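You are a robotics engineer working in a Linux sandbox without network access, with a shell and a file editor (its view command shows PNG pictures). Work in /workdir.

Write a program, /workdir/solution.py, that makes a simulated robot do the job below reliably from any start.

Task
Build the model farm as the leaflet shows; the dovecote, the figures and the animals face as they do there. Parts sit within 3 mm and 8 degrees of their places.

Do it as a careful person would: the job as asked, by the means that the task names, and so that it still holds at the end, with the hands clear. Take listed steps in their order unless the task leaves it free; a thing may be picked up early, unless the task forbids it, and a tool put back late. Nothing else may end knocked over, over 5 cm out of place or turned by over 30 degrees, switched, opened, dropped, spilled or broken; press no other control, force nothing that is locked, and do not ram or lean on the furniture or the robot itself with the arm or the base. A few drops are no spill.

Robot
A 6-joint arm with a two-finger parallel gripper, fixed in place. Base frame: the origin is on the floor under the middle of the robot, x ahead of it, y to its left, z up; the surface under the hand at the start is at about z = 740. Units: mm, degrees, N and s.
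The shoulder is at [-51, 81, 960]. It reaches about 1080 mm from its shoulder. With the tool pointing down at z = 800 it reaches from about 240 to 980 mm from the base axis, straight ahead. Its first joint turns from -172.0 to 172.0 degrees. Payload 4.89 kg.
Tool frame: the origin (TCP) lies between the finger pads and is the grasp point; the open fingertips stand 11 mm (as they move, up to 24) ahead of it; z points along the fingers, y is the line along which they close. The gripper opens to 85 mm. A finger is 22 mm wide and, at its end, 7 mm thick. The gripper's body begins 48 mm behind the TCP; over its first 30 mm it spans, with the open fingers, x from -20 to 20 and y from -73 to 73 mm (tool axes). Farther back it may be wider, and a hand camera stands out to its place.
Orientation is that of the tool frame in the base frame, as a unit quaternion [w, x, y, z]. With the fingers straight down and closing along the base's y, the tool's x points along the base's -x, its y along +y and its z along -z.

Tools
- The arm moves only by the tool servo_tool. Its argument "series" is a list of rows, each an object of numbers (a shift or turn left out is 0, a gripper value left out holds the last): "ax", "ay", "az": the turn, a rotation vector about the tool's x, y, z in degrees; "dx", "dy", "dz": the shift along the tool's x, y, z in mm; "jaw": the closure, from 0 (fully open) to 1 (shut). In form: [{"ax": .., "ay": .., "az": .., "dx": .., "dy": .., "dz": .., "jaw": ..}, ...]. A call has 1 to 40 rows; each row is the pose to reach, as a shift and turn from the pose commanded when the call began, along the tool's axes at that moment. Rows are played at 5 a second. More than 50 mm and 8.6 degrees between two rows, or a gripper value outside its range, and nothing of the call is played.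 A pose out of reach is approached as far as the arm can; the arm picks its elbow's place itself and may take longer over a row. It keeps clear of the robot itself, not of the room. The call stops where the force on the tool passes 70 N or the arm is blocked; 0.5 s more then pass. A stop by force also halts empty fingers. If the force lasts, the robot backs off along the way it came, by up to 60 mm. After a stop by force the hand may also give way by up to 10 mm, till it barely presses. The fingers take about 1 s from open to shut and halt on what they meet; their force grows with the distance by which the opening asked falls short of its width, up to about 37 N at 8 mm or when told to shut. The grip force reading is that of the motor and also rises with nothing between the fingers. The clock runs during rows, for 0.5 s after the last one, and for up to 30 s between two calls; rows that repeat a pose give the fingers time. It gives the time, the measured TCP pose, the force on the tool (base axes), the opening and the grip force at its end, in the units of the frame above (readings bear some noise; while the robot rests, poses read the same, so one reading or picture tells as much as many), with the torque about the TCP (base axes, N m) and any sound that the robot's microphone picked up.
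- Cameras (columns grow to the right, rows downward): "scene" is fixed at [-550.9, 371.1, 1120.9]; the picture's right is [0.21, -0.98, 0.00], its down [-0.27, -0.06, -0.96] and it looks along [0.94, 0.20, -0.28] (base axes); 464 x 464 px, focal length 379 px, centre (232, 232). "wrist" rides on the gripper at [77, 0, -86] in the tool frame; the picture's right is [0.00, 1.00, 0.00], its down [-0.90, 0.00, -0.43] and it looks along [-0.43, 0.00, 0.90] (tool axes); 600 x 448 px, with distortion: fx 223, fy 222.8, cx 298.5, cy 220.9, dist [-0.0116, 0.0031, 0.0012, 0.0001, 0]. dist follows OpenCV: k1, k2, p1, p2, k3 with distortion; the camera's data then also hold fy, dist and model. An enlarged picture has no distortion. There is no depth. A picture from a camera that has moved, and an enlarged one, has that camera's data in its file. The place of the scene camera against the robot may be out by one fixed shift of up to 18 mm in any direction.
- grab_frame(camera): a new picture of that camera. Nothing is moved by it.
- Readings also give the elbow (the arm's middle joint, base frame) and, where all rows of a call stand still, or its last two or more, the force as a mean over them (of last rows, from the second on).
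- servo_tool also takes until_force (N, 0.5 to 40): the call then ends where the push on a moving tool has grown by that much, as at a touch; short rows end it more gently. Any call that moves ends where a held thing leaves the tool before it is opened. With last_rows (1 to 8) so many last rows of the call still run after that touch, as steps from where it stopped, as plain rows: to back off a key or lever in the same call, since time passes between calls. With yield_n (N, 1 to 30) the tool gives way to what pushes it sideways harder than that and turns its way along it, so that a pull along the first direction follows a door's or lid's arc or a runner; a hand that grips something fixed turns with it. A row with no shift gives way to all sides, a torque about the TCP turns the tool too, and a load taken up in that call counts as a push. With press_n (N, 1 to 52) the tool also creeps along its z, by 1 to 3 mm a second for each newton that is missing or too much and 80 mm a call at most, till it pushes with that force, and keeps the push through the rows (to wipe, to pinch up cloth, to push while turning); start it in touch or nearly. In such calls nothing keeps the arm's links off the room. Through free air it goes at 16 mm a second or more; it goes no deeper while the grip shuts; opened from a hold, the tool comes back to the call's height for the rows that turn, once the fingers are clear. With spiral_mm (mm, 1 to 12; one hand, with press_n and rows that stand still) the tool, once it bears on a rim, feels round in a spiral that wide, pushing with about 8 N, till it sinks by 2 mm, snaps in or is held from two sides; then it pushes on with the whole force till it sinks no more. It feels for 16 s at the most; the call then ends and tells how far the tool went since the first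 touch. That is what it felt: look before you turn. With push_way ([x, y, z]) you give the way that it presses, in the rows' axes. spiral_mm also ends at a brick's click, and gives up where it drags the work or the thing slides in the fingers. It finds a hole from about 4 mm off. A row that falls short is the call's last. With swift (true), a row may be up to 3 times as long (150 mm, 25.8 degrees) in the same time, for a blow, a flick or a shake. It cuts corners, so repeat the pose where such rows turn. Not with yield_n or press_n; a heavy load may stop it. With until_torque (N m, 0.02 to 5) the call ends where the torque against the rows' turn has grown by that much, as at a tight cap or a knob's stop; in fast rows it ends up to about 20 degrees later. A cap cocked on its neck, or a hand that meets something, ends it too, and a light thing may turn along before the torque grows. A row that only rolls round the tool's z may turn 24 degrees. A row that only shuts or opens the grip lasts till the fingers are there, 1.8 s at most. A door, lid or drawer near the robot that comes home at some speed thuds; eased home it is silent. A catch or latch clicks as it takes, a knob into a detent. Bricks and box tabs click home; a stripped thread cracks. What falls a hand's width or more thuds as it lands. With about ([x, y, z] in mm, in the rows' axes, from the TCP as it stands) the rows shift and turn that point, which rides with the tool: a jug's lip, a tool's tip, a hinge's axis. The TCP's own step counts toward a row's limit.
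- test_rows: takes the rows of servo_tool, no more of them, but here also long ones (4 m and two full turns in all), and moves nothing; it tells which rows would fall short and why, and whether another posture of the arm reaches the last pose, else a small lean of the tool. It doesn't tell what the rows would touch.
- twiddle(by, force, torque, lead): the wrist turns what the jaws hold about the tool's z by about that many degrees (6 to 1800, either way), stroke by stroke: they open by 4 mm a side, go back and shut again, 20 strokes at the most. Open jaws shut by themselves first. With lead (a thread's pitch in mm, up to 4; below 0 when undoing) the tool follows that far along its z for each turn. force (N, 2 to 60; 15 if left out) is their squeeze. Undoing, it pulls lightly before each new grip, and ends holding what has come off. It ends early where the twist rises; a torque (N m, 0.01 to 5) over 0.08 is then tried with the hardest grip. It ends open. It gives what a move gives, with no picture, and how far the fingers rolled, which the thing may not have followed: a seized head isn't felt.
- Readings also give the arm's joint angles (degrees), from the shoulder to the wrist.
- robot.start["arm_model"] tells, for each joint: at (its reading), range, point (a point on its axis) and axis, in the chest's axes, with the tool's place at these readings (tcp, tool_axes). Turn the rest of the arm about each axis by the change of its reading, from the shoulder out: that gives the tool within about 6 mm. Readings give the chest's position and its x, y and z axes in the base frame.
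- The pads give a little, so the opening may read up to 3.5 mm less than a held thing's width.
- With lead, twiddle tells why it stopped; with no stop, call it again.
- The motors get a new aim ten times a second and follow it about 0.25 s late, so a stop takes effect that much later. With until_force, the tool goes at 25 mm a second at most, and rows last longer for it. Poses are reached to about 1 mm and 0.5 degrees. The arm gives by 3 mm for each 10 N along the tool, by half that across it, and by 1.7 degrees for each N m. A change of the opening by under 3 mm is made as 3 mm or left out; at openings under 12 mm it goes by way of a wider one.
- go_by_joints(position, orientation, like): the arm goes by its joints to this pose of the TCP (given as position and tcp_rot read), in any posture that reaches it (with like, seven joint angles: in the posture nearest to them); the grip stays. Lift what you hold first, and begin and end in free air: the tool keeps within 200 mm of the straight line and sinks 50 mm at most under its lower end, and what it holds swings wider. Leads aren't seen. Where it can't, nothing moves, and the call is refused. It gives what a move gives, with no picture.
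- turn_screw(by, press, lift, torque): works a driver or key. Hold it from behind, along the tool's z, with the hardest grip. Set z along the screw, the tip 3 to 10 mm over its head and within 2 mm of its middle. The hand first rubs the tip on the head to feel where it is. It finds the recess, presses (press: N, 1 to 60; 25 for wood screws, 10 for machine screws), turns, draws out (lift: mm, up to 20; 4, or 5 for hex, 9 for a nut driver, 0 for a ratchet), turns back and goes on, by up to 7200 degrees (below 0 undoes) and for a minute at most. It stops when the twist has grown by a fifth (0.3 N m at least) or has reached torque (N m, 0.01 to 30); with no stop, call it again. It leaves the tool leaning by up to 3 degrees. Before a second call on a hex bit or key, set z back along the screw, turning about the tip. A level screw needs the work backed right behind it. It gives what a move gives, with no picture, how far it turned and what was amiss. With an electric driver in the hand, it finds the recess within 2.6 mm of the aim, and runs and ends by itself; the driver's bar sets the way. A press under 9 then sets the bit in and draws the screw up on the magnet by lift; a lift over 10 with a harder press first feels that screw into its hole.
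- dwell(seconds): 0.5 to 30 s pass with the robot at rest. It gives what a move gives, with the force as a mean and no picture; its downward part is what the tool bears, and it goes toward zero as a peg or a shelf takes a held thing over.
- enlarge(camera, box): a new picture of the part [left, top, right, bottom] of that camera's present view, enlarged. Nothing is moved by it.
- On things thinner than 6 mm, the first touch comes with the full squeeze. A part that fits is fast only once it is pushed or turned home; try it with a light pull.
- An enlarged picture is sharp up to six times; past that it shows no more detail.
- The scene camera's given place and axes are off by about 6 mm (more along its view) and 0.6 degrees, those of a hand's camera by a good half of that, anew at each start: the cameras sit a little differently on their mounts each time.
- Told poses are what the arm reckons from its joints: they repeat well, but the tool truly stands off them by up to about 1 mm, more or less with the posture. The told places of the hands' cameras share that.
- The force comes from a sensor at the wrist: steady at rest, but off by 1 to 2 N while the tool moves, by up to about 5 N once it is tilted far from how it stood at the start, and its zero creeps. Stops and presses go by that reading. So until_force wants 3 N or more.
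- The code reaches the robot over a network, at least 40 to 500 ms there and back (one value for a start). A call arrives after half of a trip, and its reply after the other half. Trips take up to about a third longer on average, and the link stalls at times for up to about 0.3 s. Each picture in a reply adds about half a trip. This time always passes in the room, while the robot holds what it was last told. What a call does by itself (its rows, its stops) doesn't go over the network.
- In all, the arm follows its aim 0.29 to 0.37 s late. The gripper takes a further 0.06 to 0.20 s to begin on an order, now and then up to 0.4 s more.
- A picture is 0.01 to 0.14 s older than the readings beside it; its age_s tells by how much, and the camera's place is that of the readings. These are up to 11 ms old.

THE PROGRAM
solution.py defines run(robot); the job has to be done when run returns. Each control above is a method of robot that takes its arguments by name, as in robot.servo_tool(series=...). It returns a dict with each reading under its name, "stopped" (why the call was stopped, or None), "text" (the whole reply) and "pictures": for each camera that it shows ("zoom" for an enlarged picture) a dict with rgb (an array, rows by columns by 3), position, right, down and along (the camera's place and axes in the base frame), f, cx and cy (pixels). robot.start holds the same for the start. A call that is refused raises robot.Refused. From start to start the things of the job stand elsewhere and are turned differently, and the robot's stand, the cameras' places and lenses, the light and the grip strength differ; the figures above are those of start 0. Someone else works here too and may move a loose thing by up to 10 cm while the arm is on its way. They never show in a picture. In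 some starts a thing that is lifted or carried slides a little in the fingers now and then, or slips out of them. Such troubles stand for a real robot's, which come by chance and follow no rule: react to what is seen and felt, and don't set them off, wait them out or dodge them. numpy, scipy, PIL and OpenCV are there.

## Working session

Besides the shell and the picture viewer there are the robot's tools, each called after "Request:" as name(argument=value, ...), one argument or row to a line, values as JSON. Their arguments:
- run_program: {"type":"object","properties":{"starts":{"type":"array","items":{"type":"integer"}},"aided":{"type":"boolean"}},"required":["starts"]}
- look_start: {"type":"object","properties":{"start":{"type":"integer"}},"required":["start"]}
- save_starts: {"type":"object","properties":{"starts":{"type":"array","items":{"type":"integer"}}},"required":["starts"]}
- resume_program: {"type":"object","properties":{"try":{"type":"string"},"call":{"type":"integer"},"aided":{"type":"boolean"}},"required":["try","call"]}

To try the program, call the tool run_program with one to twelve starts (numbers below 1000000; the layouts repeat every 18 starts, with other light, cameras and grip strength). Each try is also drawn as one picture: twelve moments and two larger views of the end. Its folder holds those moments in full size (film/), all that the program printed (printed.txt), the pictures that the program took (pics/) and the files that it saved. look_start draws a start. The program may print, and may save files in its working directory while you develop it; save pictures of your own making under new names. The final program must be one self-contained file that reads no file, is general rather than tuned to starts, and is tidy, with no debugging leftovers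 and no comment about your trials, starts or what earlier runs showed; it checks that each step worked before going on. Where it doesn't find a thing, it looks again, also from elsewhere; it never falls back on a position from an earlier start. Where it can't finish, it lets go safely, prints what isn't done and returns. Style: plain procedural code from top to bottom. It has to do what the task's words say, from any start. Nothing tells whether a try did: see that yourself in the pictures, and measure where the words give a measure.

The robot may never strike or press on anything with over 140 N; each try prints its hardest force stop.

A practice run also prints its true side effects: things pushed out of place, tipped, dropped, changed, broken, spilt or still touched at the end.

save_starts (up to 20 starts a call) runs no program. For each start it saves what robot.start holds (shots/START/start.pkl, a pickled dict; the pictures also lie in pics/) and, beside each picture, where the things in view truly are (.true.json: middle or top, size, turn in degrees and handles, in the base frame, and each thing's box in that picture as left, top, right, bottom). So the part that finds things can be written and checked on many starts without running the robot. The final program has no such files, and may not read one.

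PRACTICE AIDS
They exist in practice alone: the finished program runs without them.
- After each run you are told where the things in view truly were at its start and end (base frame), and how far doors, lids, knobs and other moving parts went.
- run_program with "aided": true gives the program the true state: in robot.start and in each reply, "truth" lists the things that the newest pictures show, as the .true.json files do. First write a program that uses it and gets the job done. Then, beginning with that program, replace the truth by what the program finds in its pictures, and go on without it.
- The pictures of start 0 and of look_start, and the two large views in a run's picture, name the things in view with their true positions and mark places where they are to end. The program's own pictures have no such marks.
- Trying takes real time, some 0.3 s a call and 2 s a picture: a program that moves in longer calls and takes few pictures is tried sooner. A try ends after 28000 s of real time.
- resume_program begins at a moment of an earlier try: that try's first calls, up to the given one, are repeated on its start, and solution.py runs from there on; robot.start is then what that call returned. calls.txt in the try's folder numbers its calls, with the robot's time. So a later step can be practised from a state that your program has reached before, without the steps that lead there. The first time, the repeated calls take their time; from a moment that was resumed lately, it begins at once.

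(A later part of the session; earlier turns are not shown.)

View /workdir/dev/m2.png

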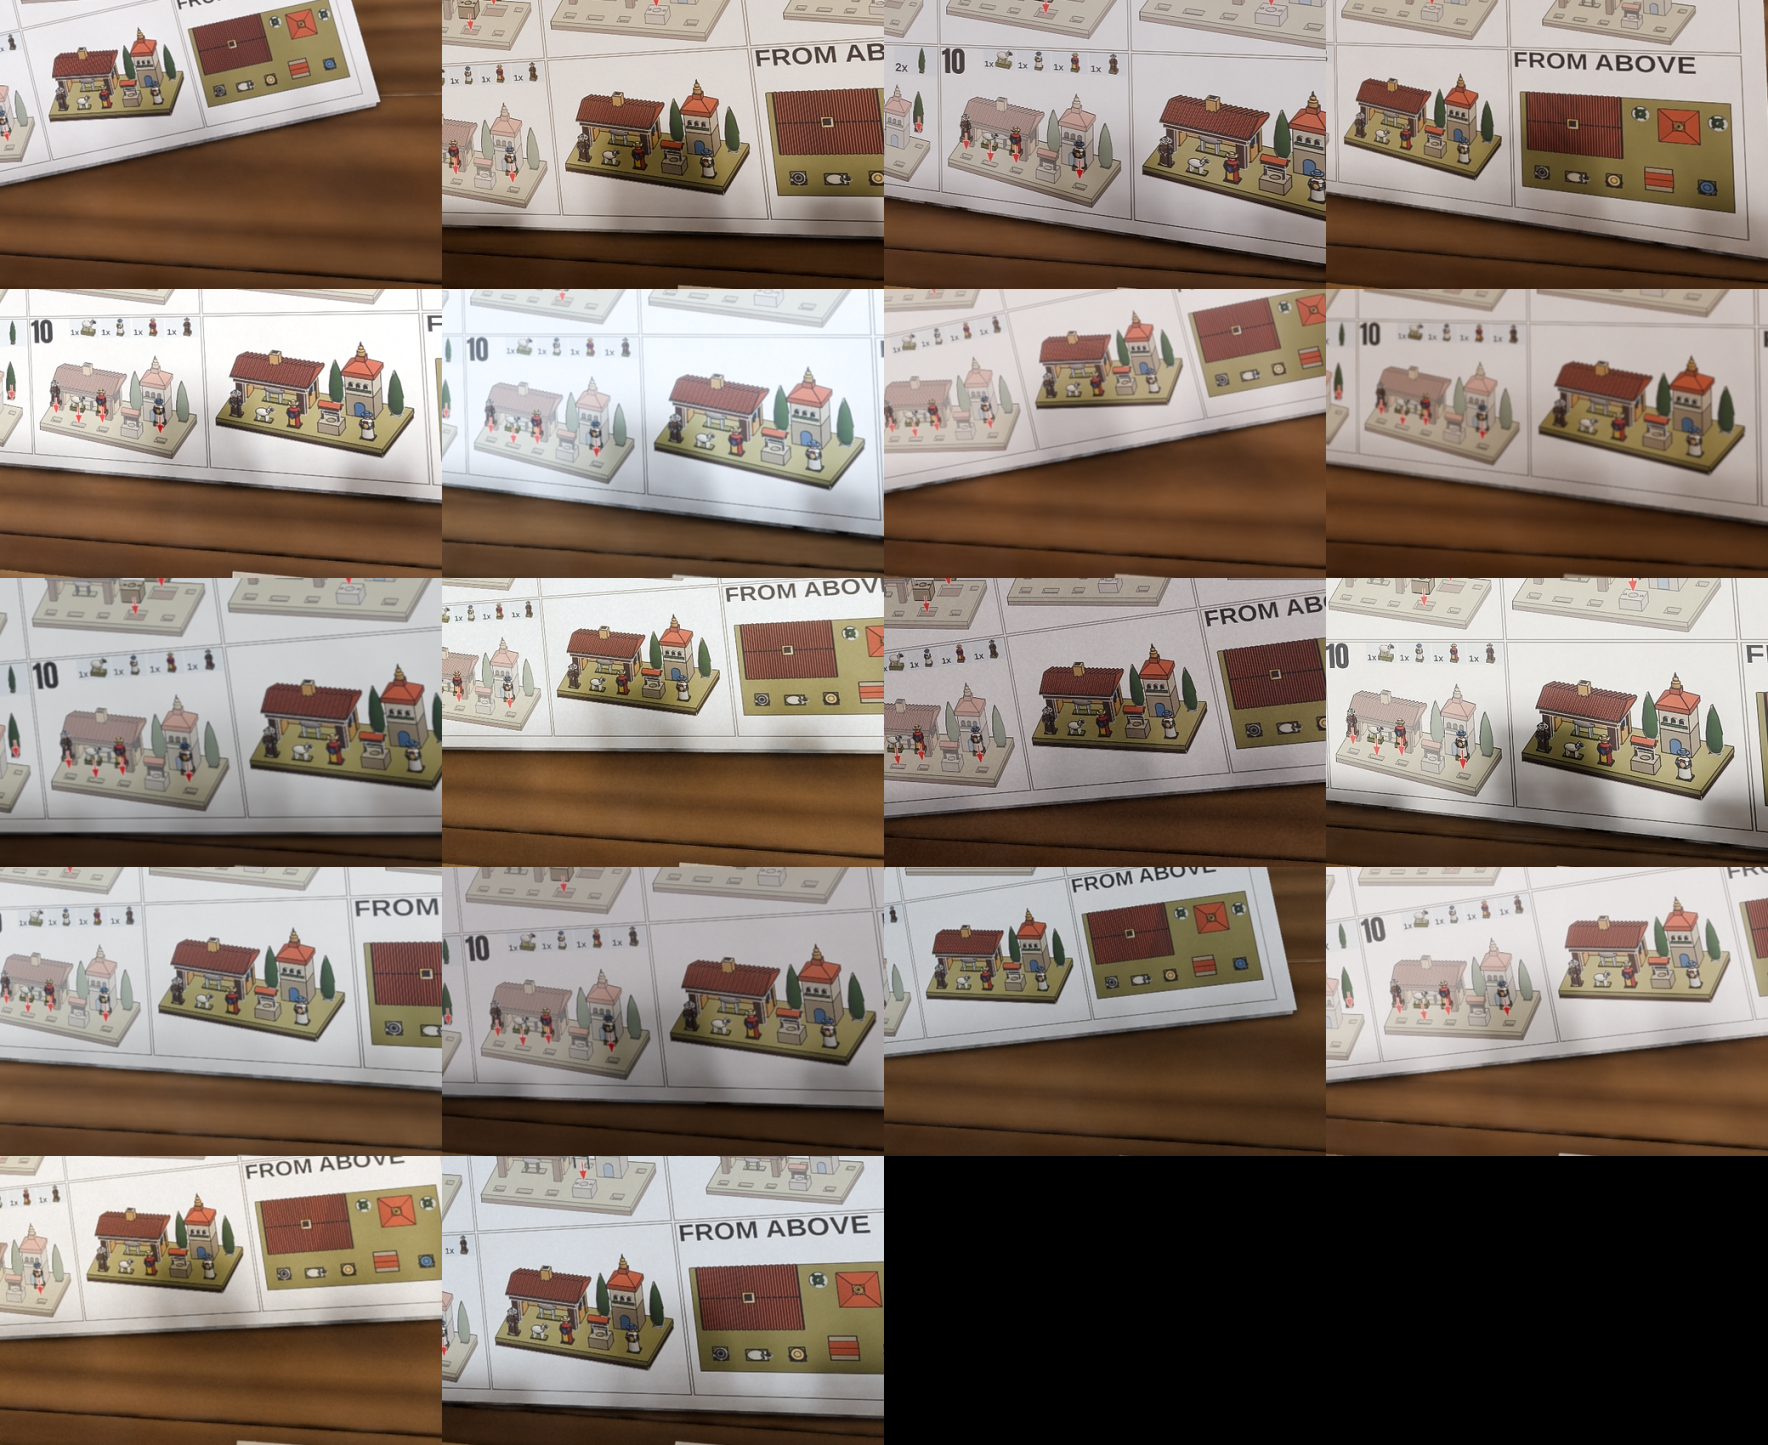

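```bash
cd /workdir/dev; ls -la . src; wc -l src/*.py
```

```text
.:
total 11772
drwxr-xr-x 4 agent agent    4096 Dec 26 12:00 .
drwxr-xr-x 7 agent agent    4096 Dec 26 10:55 ..
drwxr-xr-x 2 agent agent    4096 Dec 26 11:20 __pycache__
-rw-r--r-- 1 agent agent    3291 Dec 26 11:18 base.py
-rw-r--r-- 1 agent agent     454 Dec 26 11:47 build.py
-rw-r--r-- 1 agent agent     184 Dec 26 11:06 cal3.npy
-rw-r--r-- 1 agent agent    1706 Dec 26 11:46 chk.py
-rw-r--r-- 1 agent agent    1393 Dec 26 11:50 dtrace.py
-rw-r--r-- 1 agent agent    1697 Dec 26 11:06 geo.py
-rw-r--r-- 1 agent agent    1502 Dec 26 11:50 lib.py
-rw-r--r-- 1 agent agent 2613669 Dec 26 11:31 m1.png
-rw-r--r-- 1 agent agent 3324458 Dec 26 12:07 m2.png
-rw-r--r-- 1 agent agent 3156323 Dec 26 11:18 m3.png
-rw-r--r-- 1 agent agent 2865137 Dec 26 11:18 m4.png
-rw-r--r-- 1 agent agent     594 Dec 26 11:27 meas.py
-rw-r--r-- 1 agent agent     635 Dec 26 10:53 mont.py
-rw-r--r-- 1 agent agent    2426 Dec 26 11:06 plate.py
drwxr-xr-x 2 agent agent    4096 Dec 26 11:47 src
-rw-r--r-- 1 agent agent     915 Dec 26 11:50 t1.py
-rw-r--r-- 1 agent agent    1074 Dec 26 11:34 tr.py
-rw-r--r-- 1 agent agent    2506 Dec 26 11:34 tune.out
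-rw-r--r-- 1 agent agent    3534 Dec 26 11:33 tune.py
-rw-r--r-- 1 agent agent    1057 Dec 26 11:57 x_fine.py
-rw-r--r-- 1 agent agent     606 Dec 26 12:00 x_survey.py

src:
total 56
drwxr-xr-x 2 agent agent 4096 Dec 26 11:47 .
drwxr-xr-x 4 agent agent 4096 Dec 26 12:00 ..
-rw-r--r-- 1 agent agent 8159 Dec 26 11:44 a_geom.py
-rw-r--r-- 1 agent agent 7502 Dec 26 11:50 b_parts.py
-rw-r--r-- 1 agent agent 6619 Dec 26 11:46 d_see.py
-rw-r--r-- 1 agent agent 9948 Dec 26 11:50 e_arm.py
-rw-r--r-- 1 agent agent 5528 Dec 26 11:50 f_plate.py
-rw-r--r-- 1 agent agent  714 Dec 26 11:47 j_run.py
  192 src/a_geom.py
  158 src/b_parts.py
  126 src/d_see.py
  198 src/e_arm.py
  101 src/f_plate.py
   14 src/j_run.py
  789 total
```

```bash
cd /workdir/dev; cat src/a_geom.py
```

```text
"""Builds the model farm of the leaflet.

All parts and the furniture are known as sets of convex pieces. The hand camera is calibrated on the green base plate,
the parts are found by fitting their shapes to pictures, and each is then gripped, stood up if it lies, led into its
socket under the camera's eye and checked there.

Lengths are in mm, angles in degrees, poses are 4 x 4 matrices. Unless told otherwise they are in the farm's frame:
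the origin lies on the work board under the middle of the base plate, x runs to the right, y towards the leaflet.
"""
import functools
import itertools
from types import SimpleNamespace

import cv2
import numpy as np
from scipy import ndimage
from scipy.optimize import least_squares
from scipy.spatial import ConvexHull
from scipy.spatial.transform import Rotation

RANDOM = np.random.default_rng(0)
X, Y, Z = np.eye(3)


# ---------------------------------------------------------------------------------------------------------- geometry

def unit(v):
    v = np.asarray(v, float)
    return v / np.maximum(np.linalg.norm(v, axis=-1, keepdims=True), 1e-9)


def pose(place=(0, 0, 0), axes=np.eye(3)):
    T = np.eye(4)
    T[:3, :3], T[:3, 3] = axes, place
    return T


def turn(axis, degrees):
    return pose(axes=Rotation.from_rotvec(np.asarray(axis) * degrees, degrees=True).as_matrix())


def inverse(T):
    return pose(-T[:3, :3].T @ T[:3, 3], T[:3, :3].T)


def apply(T, points):
    return np.asarray(points, float) @ T[:3, :3].T + T[:3, 3]


def nudge(step):
    """The pose for a shift (step[:3]) and a rotation vector (step[3:6])."""
    return pose(step[:3], Rotation.from_rotvec(step[3:6], degrees=True).as_matrix())


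def turn_vector(T):
    return Rotation.from_matrix(T[:3, :3]).as_rotvec(degrees=True)


def angle(a, b):
    return float(np.degrees(np.arccos(np.clip(unit(a) @ unit(b), -1, 1))))


def turn_onto(a, b):
    """The shortest turn that takes direction a to direction b."""
    axis = np.cross(a, b)
    if np.linalg.norm(axis) < 1e-6:
        axis = np.cross(a, X if abs(a[0]) < 0.9 else Y)
    return turn(unit(axis), angle(a, b))


def hull(material, points):
    return material, np.array(points, float)


def box(material, size, foot=(0, 0, 0)):
    """A box whose bottom has its middle at foot."""
    return hull(material, np.array(list(itertools.product((-.5, .5), (-.5, .5), (0, 1)))) * size + foot)


def lathe(material, profile, at=(0, 0, 0), sides=16):
    """A round piece about an upright axis; profile lists (radius, height)."""
    around = np.arange(sides) * 2 * np.pi / sides
    return hull(material, np.array([(r * np.cos(a), r * np.sin(a), z) for r, z in profile for a in around]) + at)


def rod(material, a, b, radius):
    way = np.subtract(b, a)
    points = lathe(material, [(radius, 0), (radius, np.linalg.norm(way))], sides=12)[1]
    return hull(material, apply(turn_onto(Z, unit(way)), points) + a)


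def egg(material, middle, radii, dip=0):
    """An ellipsoid whose x axis dips by so many degrees."""
    profile = [(np.sin(a), np.cos(a)) for a in np.linspace(0, np.pi, 9)]
    points = lathe(material, profile, sides=12)[1][:, ::-1] * radii
    return hull(material, apply(turn(Y, dip), points) + middle)


def gable(material, length, width, eaves, ridge):
    return prism(material, length / 2, [(-width / 2, eaves), (width / 2, eaves), (0, ridge)])


def arch(material, x, y, width, bottom, top):
    r = width / 2
    outline = [(-r, bottom), (r, bottom)] + [(r * np.cos(a), top - r + r * np.sin(a)) for a in np.linspace(0, np.pi, 7)]
    return hull(material, [(x + dx, y + dy, z) for dx, z in outline for dy in (-.2, .5)])


def opening(material, size, at):
    """A hole in a level face, drawn as a thin patch. One size makes it round."""
    if np.isscalar(size):
        return lathe(material, [(size / 2, -.08), (size / 2, .08)], at)
    return box(material, (*size, .16), np.subtract(at, (0, 0, .08)))


def prism(material, half_depth, outline):
    """A piece of even depth along x; outline lists (y, z)."""
    return hull(material, [(x, y, z) for x in (-half_depth, half_depth) for y, z in outline])


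def solid(pieces):
    """Convex pieces as bounding planes, for tests of rays and points."""
    hulls = [ConvexHull(points) for _, points in pieces]
    planes = [h.equations[np.unique(h.equations.round(4), axis=0, return_index=True)[1]] for h in hulls]
    corners = [h.points[h.vertices] for h in hulls]
    every = np.vstack(corners)
    middle = (every.min(0) + every.max(0)) / 2
    return SimpleNamespace(hulls=hulls, planes=np.vstack(planes), first=np.cumsum([0] + [len(p) for p in planes[:-1]]),
                           corners=corners, every=every, middle=middle,
                           radius=np.linalg.norm(every - middle, axis=1).max())


def gaps(shape, points):
    """About how far each point lies outside each piece; below zero it is inside."""
    return np.maximum.reduceat(points @ shape.planes[:, :3].T + shape.planes[:, 3], shape.first, axis=1)


def hidden(shape, points, eye, swell=-.15):
    """Which points the shape, grown by swell, hides from the eye. All is in the shape's frame."""
    start = points @ shape.planes[:, :3].T + shape.planes[:, 3] - swell
    rate = (eye - points) @ shape.planes[:, :3].T
    share = -start / np.where(np.abs(rate) < 1e-9, 1e-9, rate)
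    enter = np.maximum.reduceat(np.where(rate <= -1e-9, share, 0), shape.first, axis=1)
    leave = np.minimum.reduceat(np.where(rate > -1e-9, share, 1), shape.first, axis=1)
    return (np.maximum(enter, 0) < np.minimum(leave, 1)).any(1)


def edge_samples(h, spacing):
    """Rows of a point, the edge's direction and the normals of its two faces, along the edges of a convex hull."""
    normals, rows = h.equations[:, :3], []
    for face, corner in itertools.product(range(len(h.simplices)), range(3)):
        other = h.neighbors[face, corner]
        a, b = h.points[np.delete(h.simplices[face], corner)]
        length = np.linalg.norm(b - a)
        if other > face and normals[face] @ normals[other] < .9999 and length > .8:
            count = max(1, int(length / spacing))
            rows += [(*(a + (b - a) * (k + .5) / count), *(b - a) / length, *normals[face], *normals[other])
                     for k in range(count)]
    return np.array(rows)


def face_samples(h, area):
    """Rows of a point and its normal, one for so much area of a convex hull's surface."""
    triangles = h.points[h.simplices]
    areas = np.linalg.norm(np.cross(triangles[:, 1] - triangles[:, 0], triangles[:, 2] - triangles[:, 0]), axis=1)
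    count = max(1, round(h.area / area))
    faces = np.searchsorted(np.cumsum(areas) / areas.sum(), (np.arange(count) + .5) / count)
    points = np.einsum("ni,nij->nj", RANDOM.dirichlet((1, 1, 1), count), triangles[faces])
    return np.hstack([points, h.equations[faces, :3]])


def bare_samples(shape, samples):
    """Joins the pieces' samples in random order, leaving out buried ones; the first column numbers the piece."""
    rows = RANDOM.permutation(np.vstack([np.insert(rows, 0, index, axis=1) for index, rows in enumerate(samples)]))
    outside = gaps(shape, rows[:, 1:4])
    outside[np.arange(len(rows)), rows[:, 0].astype(int)] = 1
    return rows[outside.min(1) > .02]


def model(pieces, spacing=1.5, area=2.):
    """A solid with samples of its edges (rim) and of its surface (skin)."""
    shape = solid(pieces)
    materials = np.array([material for material, _ in pieces])
    holes = np.array([np.ptp(points[:, 2]) < .2 for _, points in pieces])
    rim = bare_samples(shape, [edge_samples(h, spacing) for h in shape.hulls])
    rim[holes[rim[:, 0].astype(int)]] *= [1] * 7 + [-1, -1, 1] * 2  # the walls of a hole face inwards
    shape.rim = SimpleNamespace(at=rim[:, 1:4], way=rim[:, 4:7], left=rim[:, 7:10], right=rim[:, 10:13],
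                                sharp=(rim[:, 7:10] * rim[:, 10:13]).sum(1) < .8)
    skin = bare_samples(shape, [face_samples(h, area) for h in shape.hulls])
    shape.skin = SimpleNamespace(material=materials[skin[:, 0].astype(int)], at=skin[:, 1:4], normal=skin[:, 4:7],
                                 area=area)
    return shape
```

```bash
cd /workdir/dev; cat src/b_parts.py
```

```text
# ------------------------------------------------------------------------------------------------------------ shapes

(OCHRE, WALNUT, TILE, STONE, RECESS, BRASS, LEAF, MOSS, GREY, WHITE, BLACK, BLUE, RED, CLOAK, STRAW, LILAC,
 GRASS, WOOD) = range(18)
TABLE, TRAY_TOP, SOCKET_FLOOR, PLATE_TOP = -12, 10, 10, 20
TABLE_HEIGHT = 740  # above the floor


def long_wall():
    return [box(OCHRE, (130, 12, 75))]


def short_wall():
    pieces = [box(OCHRE, (12, 38, 75))]
    for side in (-1, 1):
        pieces += [box(BLACK, (.8, 12, 18.4), (side * 6.1, 0, 36.9))]
        pieces += [box(BLUE, (1.0, 7.2, 20.2), (side * 5.8, y, 36.3)) for y in (-9.5, 9.5)]
    return pieces


def post():
    return [box(WALNUT, (14, 14, 63)), lathe(STRAW, [(3.1, 62), (3.0, 70.6), (1.9, 73)])]


def beam():
    return [box(WALNUT, (140, 18, 12))] + [opening(BLACK, 7, (x, 0, z)) for x in (-59, 59) for z in (0, 12)]


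def barn_roof():
    return [box(WALNUT, (104, 56, 7)), box(WALNUT, (150, 106, 3.9), (0, 0, 7.4)), gable(TILE, 150, 106, 10.5, 33.4),
            box(OCHRE, (18, 18, 30), (0, 0, 24)), opening(BLACK, (12.0, 12.0), (0, 0, 54))]


def dovecote_foot():
    return [box(STONE, (48, 48, 60)), opening(RECESS, (32.9, 33.1), (0, 0, 60)), arch(BLUE, 0, -24, 18.2, 10.4, 43.9)]


def dovecote_loft():
    return ([box(STONE, (32, 32, 9)), box(STONE, (48, 48, 42), (0, 0, 8)), opening(RECESS, (33, 33), (0, 0, 50)),
             box(LEAF, (42, 1, 5.3), (0, -23.9, 16.6))] + [arch(BLACK, x, -24, 8, 23.5, 36) for x in (-13, 0, 13)])


def dovecote_roof():
    slopes = np.vstack([box(TILE, (56, 56, 10.5), (0, 0, 8.5))[1], box(TILE, (16, 16, 1), (0, 0, 34.1))[1]])
    return [box(TILE, (32, 32, 9)), hull(TILE, slopes), box(TILE, (16, 16, 13), (0, 0, 34)),
            opening(BLACK, 7.2, (0, 0, 47))]


def finial():
    return [lathe(BRASS, [(2.1, 0), (2.7, 1), (3.0, 13)]), lathe(BRASS, [(7, 12.0), (7, 22.1), (2.5, 25.5)]),
            egg(BRASS, (0, 0, 29.0), (4.4, 4.5, 4.4)), lathe(BRASS, [(1.7, 31), (.5, 42)], sides=12)]


def well():
    return [box(STONE, (38, 38, 32)), opening(BLACK, 16.1, (0, 0, 32))] + [opening(BLACK, 5.8, (x, 0, 32)) for x in (-13.9, 14.0)]


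def canopy():
    return ([lathe(BLACK, [(1.5, 0), (2.2, 1.5), (2.2, 42)], (x, 0, 0), 12) for x in (-14.0, 14.0)]
            + [rod(WALNUT, (-13, 0, 31.3), (13, 0, 31.2), 2.7), box(WALNUT, (37.1, 16.8, 9), (0, 0, 40.6)),
               gable(TILE, 40, 22, 49.4, 57)])


def cypress():
    return [box(WALNUT, (16, 16, 12.3)),
            lathe(LEAF, [(7.4, 11.3), (11.0, 20), (12.6, 32), (12.4, 50), (10.1, 70), (6.8, 90), (.8, 110)])]


def donkey():
    pieces = [box(MOSS, (48, 18, 11.7)), egg(GREY, (-1.8, 0, 36.8), (19.4, 8.6, 8.5)),
              rod(GREY, (11.8, 0, 39.9), (18.3, 0, 50.2), 4.2), egg(BLACK, (22.8, 0, 49.9), (7.1, 4.2, 4.3), 20)]
    for side in (-1, 1):
        pieces += [rod(BLACK, (x, side * 4.2, 9), (x, side * 3.9, 32), 2.0) for x in (-14.1, 9.7)]
        pieces += [rod(BLACK, (18.3, side * 2, 52), (17.3, side * 3.5, 60.1), 1.3)]
    return pieces


def sheep():
    pieces = [box(MOSS, (32, 18, 12.2)), egg(WHITE, (-2.1, 0, 29.0), (12.9, 8.6, 8.5)),
              rod(WHITE, (7.0, 0, 31), (11.8, 0, 37.8), 4.1), egg(BLACK, (15.0, 0, 37.7), (7.2, 4.3, 4.3), 20)]
    for side in (-1, 1):
        pieces += [rod(BLACK, (x, side * 4.0, 11), (x, side * 4.1, 25), 2.1) for x in (-9.8, 6.5)]
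        pieces += [rod(BLACK, (12.0, side * 2, 40.3), (11, side * 6.7, 41), 1.3)]
    return pieces


def figure(dress, hat, extras):
    pieces = [box(MOSS, (22, 22, 12.0)), lathe(dress, [(10.5, 11), (8.5, 46.0), (4.0, 52.0)]),
              egg(STRAW, (0, 0, 56.5), (5.5, 5.5, 5.5)), lathe(hat, [(9.5, 61.0), (9.5, 62.5)]),
              lathe(hat, [(5.0, 62), (4.6, 68.0)])]
    for side in (-1, 1):
        pieces += [rod(dress, (side * 8.0, 0, 47.5), (side * 10.6, -2.0, 37.5), 2.5),
                   rod(dress, (side * 10.6, -2.0, 37.5), (side * 4.5, -8.5, 34.0), 2.3)]
    return pieces + extras


def shepherd():
    return figure(CLOAK, BLACK, [rod(STRAW, (7.1, -10.8, 11), (6.9, -10.6, 64), 1)])


def flower_seller():
    apron = [(x, y + dy, z) for x in (-5.6, 5.5) for y, z in ((-10.7, 13.4), (-10.9, 33)) for dy in (0, 2)]
    lavender = [(x, y, z) for w, z in ((0.9, 30), (6.4, 47)) for x in (-w, w) for y in (-12.0, -10)]
    return figure(RED, STRAW, [hull(OCHRE, apron), hull(LILAC, lavender)])


def hen_keeper():
    return figure(WHITE, BLUE, [egg(STRAW, (0, -8.8, 39.8), (5.1, 4.0, 6.3)), box(RED, (8.0, 1.8, 4.0), (0, -9.1, 47.1))])


# The plate's sockets: x, y and their size.
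SOCKETS = [(-75, 70, 131, 13), (-134, 39, 13, 39), (-16, 39, 13, 39), (-134, -3, 15, 15), (-16, -3, 15, 15),
           (-75, 25, 49, 19), (50, -48, 39, 39), (80, 45, 49, 49), (27, 62, 17, 17), (132, 55, 17, 17),
           (-73, -60, 33, 19), (-127, -58, 23, 23), (-15, -58, 23, 23), (115, -52, 23, 23)]


def plate():
    return ([box(GRASS, (310.0, 180.0, 10), (0, 0, SOCKET_FLOOR))]
            + [opening(BLACK, size, (x, y, PLATE_TOP)) for x, y, *size in SOCKETS])


def furniture():
    """The table, the work board, the plate, the two trays, the two holders and the leaflet on its stand."""
    leaflet = [(x, y + dy, z) for x, y in ((-135, 200), (315, 145)) for dy, z in ((0, TABLE), (140, 270), (300, TABLE))]
    return [box(WOOD, (1500, 700, 20), (-190, 98, TABLE - 20)), box(WOOD, (836.0, 324.0, 12), (-4.0, -45.0, TABLE)),
            box(WOOD, (310.0, 180.0, PLATE_TOP)), box(WOOD, (223.0, 133.0, TRAY_TOP), (-297.5, 42.5, 0)),
            box(WOOD, (213.0, 195.0, TRAY_TOP), (292.5, 6.5, 0)), box(WOOD, (60.0, 30.0, 20.0), (382.0, -143.0, 0)),
            box(WOOD, (24.0, 24.0, 15.0), (100.0, -160.0, 0)), hull(WHITE, leaflet)]


def finger_tip(gap):
    """How far the fingertips stand ahead of the TCP."""
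    return np.sqrt(57.5 ** 2 - (gap / 2 - 5.7) ** 2) - 33.2


@functools.cache
def hand(gap):
    """The hand in the tool's frame, opened by gap. cloud samples all of it; front is what its camera can see of it."""
    h, t = gap / 2, finger_tip(gap)
    elbow = 62 + gap * .14
    sides = [(11, [(h, t), (h + 7.3, t), (h, t - 38), (h + 7.3, t - 38)]),
             (12, [(h + 7, t - 7), (h + 13, t - 7), (h + 32, t - 46), (h + 32, t - 56), (h + 1, t - 50), (h + 1, t - 38)]),
             (19.5, [(h + 1, t - 39), (h + 14, t - 39), (h + 14, t - 48), (h + 1, t - 50), (7, -75), (20, -80)]),
             (14, [(h + 20, t - 46), (h + 32, t - 46), (elbow, -62), (elbow, -100), (20, -100)])]
    pieces = [prism(BLACK, depth, np.multiply(outline, (side, 1))) for depth, outline in sides for side in (-1, 1)]
    pieces += [prism(BLACK, 20, [(-16, -48), (16, -48), (42, -78), (-42, -78)]), lathe(BLACK, [(38, -78), (40, -190)]),
               box(BLACK, (35, 28, 52), (-37.5, 0, -112)), box(BLACK, (42, 14, 33), (55, 0, -125)),
               hull(BLACK, [(x, y, z) for y in (-14, 14) for x, z in ((64, -76), (87, -62), (98, -88), (73, -106))])]
    shape = solid(pieces)
    shape.front = solid(pieces[:10])
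    edges = bare_samples(shape, [edge_samples(h, 4) for h in shape.hulls])
    faces = bare_samples(shape, [face_samples(h, 30) for h in shape.hulls])
    points = np.vstack([shape.every, edges[:, 1:4], faces[faces[:, 6] > -.7, 1:4]])
    shape.cloud = np.vstack([points[points[:, 2] > -130], lathe(BLACK, [(45, z) for z in (-145, -165, -190)])[1],
                             lathe(BLACK, [(r, z) for r in (70, 110, 150) for z in (-195, -290)], sides=12)[1]])
    return shape
```

```bash
cd /workdir/dev; cat src/d_see.py src/e_arm.py
```

```text
# ---------------------------------------------------------------------------------------------------------- pictures

def make_view(picture):
    """A picture with its camera's pose as told (base frame); place_view() puts it into the farm's frame."""
    axes = Rotation.from_matrix(np.array([picture["right"], picture["down"], picture["along"]]).T).as_matrix()
    return SimpleNamespace(told=pose(picture["position"], axes), told_f=picture["f"],
                           centre=np.array([picture["cx"], picture["cy"]]) - .5,
                           rgb=np.ascontiguousarray(picture["rgb"], np.uint8),
                           size=np.array(picture["rgb"].shape[1::-1]))


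def place_view(view, farm, mount):
    """farm is the farm's pose in the base frame; mount is the camera's error: shift, turn and zoom in percent."""
    view.pose = inverse(farm) @ view.told @ nudge(mount)
    view.eye, view.f = view.pose[:3, 3], view.told_f * (1 + mount[6] / 100)
    return view


def project(view, points):
    local = (points - view.eye) @ view.pose[:3, :3]
    return view.centre + view.f * local[..., :2] / np.maximum(local[..., 2:], 1)


def in_frame(view, pixels, margin=1):
    return ((pixels >= margin) & (pixels <= view.size - 1 - margin)).all(-1)


def sample(image, pixels):
    """The image's values at an array of pixels, rows by columns by 2."""
    pixels = np.clip(pixels, -9, 9999).astype(np.float32)
    return cv2.remap(image, pixels[..., 0], pixels[..., 1], cv2.INTER_LINEAR, borderMode=cv2.BORDER_REPLICATE)


def in_sight(view, points, others):
    """Which points lie in the picture and behind none of the others, given as (shape, pose, swell)."""
    clear = in_frame(view, project(view, points), 3)
    if not clear.any():
        return clear
    middle = points.mean(0)
    extent = np.linalg.norm(points - middle, axis=1).max()
    way = view.eye - middle
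    for shape, T, swell in others:
        offset = apply(T, shape.middle) - middle
        aside = offset - way * np.clip(offset @ way / (way @ way), 0, 1)
        if np.linalg.norm(aside) < shape.radius + extent + 3 and clear.any():
            back = inverse(T)
            clear[clear] = ~hidden(shape, apply(back, points[clear]), apply(back, view.eye), swell)
    return clear


def outline(shape, T, view, others, most=500):
    """The numbers of the rim samples that should show as edges, and which of these are contours."""
    rim = shape.rim
    towards = unit(apply(inverse(T), view.eye) - rim.at)
    left, right = (rim.left * towards).sum(1), (rim.right * towards).sum(1)
    contour = left * right < 0
    chosen = np.flatnonzero(contour | (rim.sharp & (left > 0)))[:most]
    chosen = chosen[in_sight(view, apply(T, rim.at[chosen]), [(shape, T, -.05)] + others)]
    return chosen, contour[chosen]


def edge_frames(view, points, ways):
    """For points on edges: their pixels, the edges' normals in the picture and the pixels per mm."""
    pixels = project(view, points)
    along = unit(project(view, points + ways * .1) - pixels)
    return pixels, along[:, ::-1] * (1, -1), view.f / ((points - view.eye) @ view.pose[:3, 2])


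def find_edges(view, pixels, normals, reach):
    """Looks across each expected edge, up to reach pixels; gives the offset and the contrast of the edge found."""
    steps = np.arange(-np.ceil(reach) - 3, np.ceil(reach) + 3.1, .5)
    line = pixels[:, None] + normals[:, None] * steps[:, None]
    sideways = normals[:, None, ::-1] * (1.5, -1.5)
    colours = np.mean([sample(view.rgb, line + k * sideways) for k in (-1, 0, 1)], axis=0)
    slope = 2 * ndimage.gaussian_filter1d(colours, 1.6, axis=1, order=1, mode="nearest")
    contrast = np.linalg.norm(slope, axis=2) / (colours.mean((1, 2))[:, None] + 25)
    before, here, after = contrast[:, :-2], contrast[:, 1:-1], contrast[:, 2:]
    peaks = (here >= before) & (here > after) & (np.abs(steps[1:-1]) <= reach + .5)
    merit = peaks * np.sqrt(here) * np.exp(-(steps[1:-1] / reach) ** 2)
    best = np.arange(len(pixels)), merit.argmax(1)
    curve = np.minimum(before[best] - 2 * here[best] + after[best], -1e-9)
    offset = steps[1:-1][best[1]] + np.clip(.25 * (before[best] - after[best]) / curve, -.25, .25)
    return offset, here[best] * peaks[best]


def fit_pose(shape, T, views, others, reaches=(2, 1.5, 1, .7, .5), slack=None, around=None):
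    """Moves a shape till its edges lie on those in the views. Gives its pose and each view's share of matched edges.

    reaches are the search ranges of the rounds in mm. slack says how far the shape is expected to lie from T, as
    shifts and turns along the axes of the pose around.
    """
    around = pose(apply(T, shape.middle)) if around is None else around
    slack = np.array((10, 10, 10, 20, 20, 20) if slack is None else slack, float)
    start, step, shares = inverse(around) @ T, np.zeros(6), []
    for reach in reaches:
        rates, misses, weights, shares = [], [], [], []
        for view in views:
            chosen, contour = outline(shape, T, view, others + view.hand)
            if len(chosen) < 8:
                shares.append(np.nan)
                continue
            points = apply(T, shape.rim.at[chosen])
            pixels, normals, scale = edge_frames(view, points, shape.rim.way[chosen] @ T[:3, :3].T)
            offset, contrast = find_edges(view, pixels, normals, max(1.5, reach * scale.mean()))
            moved = [around @ nudge(step + .01 * e) @ start for e in np.eye(6)]
            rates.append(np.array([((project(view, apply(M, shape.rim.at[chosen])) - pixels) * normals).sum(1) * 100
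                                   for M in moved]).T / scale[:, None])
            misses.append(offset / scale)
            trust = np.clip(contrast / .06 - .15, 0, 1)
            weight = np.where(contour, 1, .5) * np.minimum(1, scale.mean() / 3)
            weights.append(trust * weight)
            hit = np.abs(offset) < np.maximum(1, .45 * scale)
            shares.append(float(np.average(hit * np.minimum(1, trust * 3), weights=weight)))
        if not rates:
            break
        rates, misses, weights = np.vstack(rates), np.concatenate(misses), np.concatenate(weights)
        change = np.zeros(6)
        for width in (reach, .6 * reach, .4 * reach, .35 * reach):
            w = weights / (1 + ((misses - rates @ change) / width) ** 2) ** 2
            change = np.linalg.solve(rates.T @ (rates * w[:, None]) + np.diag(slack ** -2.),
                                     rates.T @ (w * misses) - step / slack ** 2)
        step = step + change
        T = around @ nudge(step) @ start
    return T, np.array(shares)


# ----------------------------------------------------------------------------------------------------------- heights

MAP_CORNER, MAP_SIZE = np.array([-800, -400]), (850, 1600)
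MARGINS = (1, 3, 7)


def raise_heights(heights, shape, T):
    """Enters a shape's upper side into a height map of 1 mm cells."""
    planes = shape.planes @ inverse(T)
    for corners, faces in zip(shape.corners, np.split(planes, shape.first[1:])):
        corners = apply(T, corners)[:, :2] - MAP_CORNER
        x0, y0 = np.maximum(corners.min(0), 0).astype(int)
        x1, y1 = np.clip(corners.max(0) + 2, 0, MAP_SIZE[::-1]).astype(int)
        x, y = np.arange(x0, x1) + MAP_CORNER[0], np.arange(y0, y1)[:, None] + MAP_CORNER[1]
        top, bottom = np.full((len(y), len(x)), 1e4), np.full((len(y), len(x)), -1e4)
        for a, b, c, d in faces:
            if c > -1e-4:
                top = np.minimum(top, (.2 * np.hypot(a, b) - d - a * x - b * y) / max(c, 1e-4))
            else:
                bottom = np.maximum(bottom, (.2 * np.hypot(a, b) - d - a * x - b * y) / c)
        patch = heights[y0:y1, x0:x1]
        patch[:] = np.where(top >= bottom, np.maximum(patch, top), patch)
    return heights


def map_heights(job, without=None):
    """Maps the furniture and all known parts but one, as they are and widened by each of the margins."""
    job.heights = job.ground.copy()
    for part in job.parts:
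        if part is not without and part.pose is not None:
            raise_heights(job.heights, part.kind.shape, part.pose)
    job.wide = [cv2.dilate(job.heights, cv2.getStructuringElement(cv2.MORPH_ELLIPSE, (2 * m + 1, 2 * m + 1)))
                for m in MARGINS]


def cells(points):
    column = np.clip((points[..., 0] + (.5 - MAP_CORNER[0])).astype(np.int32), 0, MAP_SIZE[1] - 1)
    return np.clip((points[..., 1] + (.5 - MAP_CORNER[1])).astype(np.int32), 0, MAP_SIZE[0] - 1) * MAP_SIZE[1] + column


def spread(poses, points):
    """The points as each of the poses places them."""
    return points.astype(np.float32) @ poses[:, :3, :3].astype(np.float32).swapaxes(1, 2) + poses[:, None, :3, 3].astype(np.float32)


def headroom(maps, poses, cloud):
    """For each map and pose: how high the cloud stays above the map."""
    room = [np.zeros((len(maps), 0))]
    for first in range(0, len(poses), 100):
        points = spread(poses[first:first + 100], cloud)
        where = cells(points)
        room.append([(points[..., 2] - heights.take(where)).min(1) for heights in maps])
    return np.hstack(room)


# --------------------------------------------------------------------------------------------------------------- arm

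def posture(job, tools):
    """For tool poses: the span from shoulder to wrist, the wrist's distance from the robot's column, the fifth
    joint's axis and the last joint's angle."""
    tools = job.farm @ tools
    z = tools[..., :3, 2]
    wrist = tools[..., :3, 3] - 242 * z - job.shoulder
    radius = np.hypot(wrist[..., 0], wrist[..., 1])
    swing = np.arctan2(wrist[..., 1], wrist[..., 0]) - np.arcsin(np.minimum(1, 133.9 / radius))
    across = np.stack([-np.sin(swing), np.cos(swing), 0 * swing], -1)
    axis = unit(np.cross(across, z))
    span = np.linalg.norm(np.cross(wrist + 100 * axis, across), axis=-1)
    x = tools[..., :3, 0]
    roll = np.degrees(np.arctan2((np.cross(axis, x) * z).sum(-1), (axis * x).sum(-1)))
    return span, radius, axis @ job.farm[:3, :3], roll


def reachable(job, tools, spare=0):
    span, radius, _, roll = posture(job, tools)
    return (span < 812 - spare) & (span > 215 + spare) & (radius > 215 + spare) & (np.abs(roll) < 173 - spare / 2)


def raised(T, height):
    return pose((0, 0, height)) @ T


def glide(job, start, end, stride=45.):
    """Poses from start to end: the TCP goes straight, the tool tilts the short way and the last joint turns evenly."""
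    rolls = posture(job, np.array([start, end]))[3]
    count = max(1, int(np.ceil(np.linalg.norm(end[:3, 3] - start[:3, 3]) / stride)))
    while True:
        shares = np.linspace(0, 1, count + 1)
        poses = start + (end - start) * shares[:, None, None]
        z = poses[:, :3, 2] = unit(poses[:, :3, 2])
        axis, roll = posture(job, poses)[2], np.radians(np.interp(shares, (0, 1), rolls))[:, None]
        poses[:, :3, 0] = axis * np.cos(roll) + np.cross(z, axis) * np.sin(roll)
        poses[:, :3, 1] = np.cross(z, poses[:, :3, 0])
        turns = Rotation.from_matrix(poses[:-1, :3, :3].swapaxes(1, 2) @ poses[1:, :3, :3]).magnitude()
        if np.degrees(turns.max()) < 8:
            return list(poses[1:])
        count += 1


def read(job, reply):
    job.told = pose(reply["position"], Rotation.from_quat(reply["tcp_rot"], scalar_first=True).as_matrix())
    job.tool = inverse(job.farm) @ job.told
    job.gap = reply["grip_width"]
    job.force = np.array(reply.get("mean force", reply["contact_force"])) @ job.farm[:3, :3]


def move(job, poses, gap=None, **options):
    """Leads the tool through the poses and tells whether it got to the last. Rows count from the measured pose."""
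    for first in range(0, len(poses), 20):
        series = []
        for T in poses[first:first + 20]:
            step = inverse(job.tool) @ T
            row = dict(zip(("dx", "dy", "dz", "ax", "ay", "az"), np.r_[step[:3, 3], turn_vector(step)].round(3).tolist()))
            series.append(row if gap is None else dict(row, jaw=float(np.clip(1 - gap / 85, 0, 1))))
        reply = job.robot.servo_tool(series=series, **options)
        read(job, reply)
        trace(job, "move", reply, T, options)  # DEV
        if reply["stopped"] or np.linalg.norm(job.tool[:3, 3] - T[:3, 3]) > 6:
            return False
    return True


def go(job, target, gap=None, stride=45., **options):
    """Goes straight to a pose and comes to rest there."""
    return move(job, glide(job, job.tool, target, stride) + [target] * 2, gap, **options)


def cruise_height(job, start, end, cloud):
    """The TCP height at which the cloud clears all things between two poses."""
    poses = np.array([start] + glide(job, start, end, 12))
    return (poses[:, 2, 3] - headroom(job.wide[-1:], poses, cloud)[0]).max()


def travel(job, target, gap=None, load=np.zeros((0, 3))):
    """Goes up, over everything in the way and down to the target. load is a cloud of what the hand holds."""
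    cloud = np.vstack([hand(round(job.gap)).cloud, hand(round(job.gap if gap is None else gap)).cloud, load])
    level = cruise_height(job, job.tool, target, cloud) + 18
    up, over = (raised(T, max(0, level - T[2, 3])) for T in (job.tool, target))
    poses = glide(job, job.tool, up, 30) + [up] * 2 if up[2, 3] > job.tool[2, 3] else []
    poses += glide(job, up, over) + [over] * 2
    poses += glide(job, over, target, 25) + [target] * 2 if over[2, 3] > target[2, 3] else []
    return move(job, poses, gap)


# ------------------------------------------------------------------------------------------------------------ camera

def snap(job, points):
    """An enlarged picture from the hand's camera that just holds the points."""
    camera = job.tool @ job.camera @ nudge(job.mount)
    local = apply(inverse(camera), points)
    pixels = np.clip(job.lens.centre + job.lens.told_f * local[:, :2] / np.maximum(local[:, 2:], 1), 0, job.lens.size)
    half = min(max(50, *np.ptp(pixels, axis=0) * (.5, .67) + 3), job.lens.size[0] / 2 - 3) * np.array([1, .747])
    middle = np.clip((pixels.min(0) + pixels.max(0)) / 2, half, job.lens.size - half)
    reply = job.robot.enlarge(camera="wrist", box=np.r_[middle - half, middle + half].astype(int).tolist())
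    view = place_view(make_view(reply["pictures"]["zoom"]), job.farm, job.mount)
    view.tool, view.hand = job.told, [(hand(round(job.gap)).front, job.tool, 1)]
    trace(job, "snap", view)  # DEV
    return view


def cube(middle, half):
    return np.array(list(itertools.product((-1, 1), repeat=3))) * half + middle


def viewpoint(job, target, azimuth, slant, distance, side=None):
    """A tool pose, high above all loose parts, from which the camera sees the target about as wished. The azimuth
    tells where the camera stands, seen from the target; side tells where it should lie, seen from the tool."""
    leans = [np.eye(4)] + [turn(apply(turn(Z, a), X), lean) for lean in (14, 28, 40) for a in range(0, 360, 30)]
    axes = np.array([lean @ turn(Z, yaw) @ turn(X, 180) for lean in leans for yaw in range(0, 360, 20)])
    rays = unit([(x, y, 1) for x in (-.45, 0, .45) for y in (-.27, -.5)]) @ job.camera[:3, :3].T
    offsets = np.array([job.camera[:3, 3] + ray * distance * k for ray in rays for k in (1, 1.15, 1.35)])
    tools = np.repeat(axes[:, None], len(offsets), 1)
    tools[..., :3, 3] = target - spread(axes, offsets)
    tools = tools.reshape(-1, 4, 4)
    tools = tools[reachable(job, tools, 12) & (tools[:, 2, 3] > 150)]
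    sight = (tools @ job.camera)[:, :3, 3] - target
    wish = apply(turn(Z, azimuth) @ turn(Y, slant), Z)
    seconds = np.maximum(np.linalg.norm(tools[:, :3, 3] - job.tool[:3, 3], axis=1) / 220,
                         np.abs(posture(job, tools)[3] - posture(job, job.tool)[3]) / 40)
    cost = (np.linalg.norm(unit(sight) - wish, axis=1) * 8 + np.linalg.norm(sight, axis=1) / distance * 4
            + (1 + tools[:, 2, 2]) * 3 + seconds * .4)
    if side is not None:
        cost -= tools[:, :3, 0] @ apply(turn(Z, side), X) * 8
    tools = tools[np.argsort(cost)[:400]]
    clear = headroom(job.wide[-1:], tools, hand(85).cloud[::3])[0] > 40
    return tools[clear.argmax()] if clear.any() else None


def look(job, middle, half, azimuth, slant, distance, side=None):
    """Takes the camera to a viewpoint and pictures a box. Gives a list of one view, or of none."""
    tool = viewpoint(job, middle, azimuth, slant, distance, side)
    if tool is None:
        return []
    if not travel(job, tool):
        read(job, job.robot.dwell(seconds=1))
    return [snap(job, cube(middle, half))]
```

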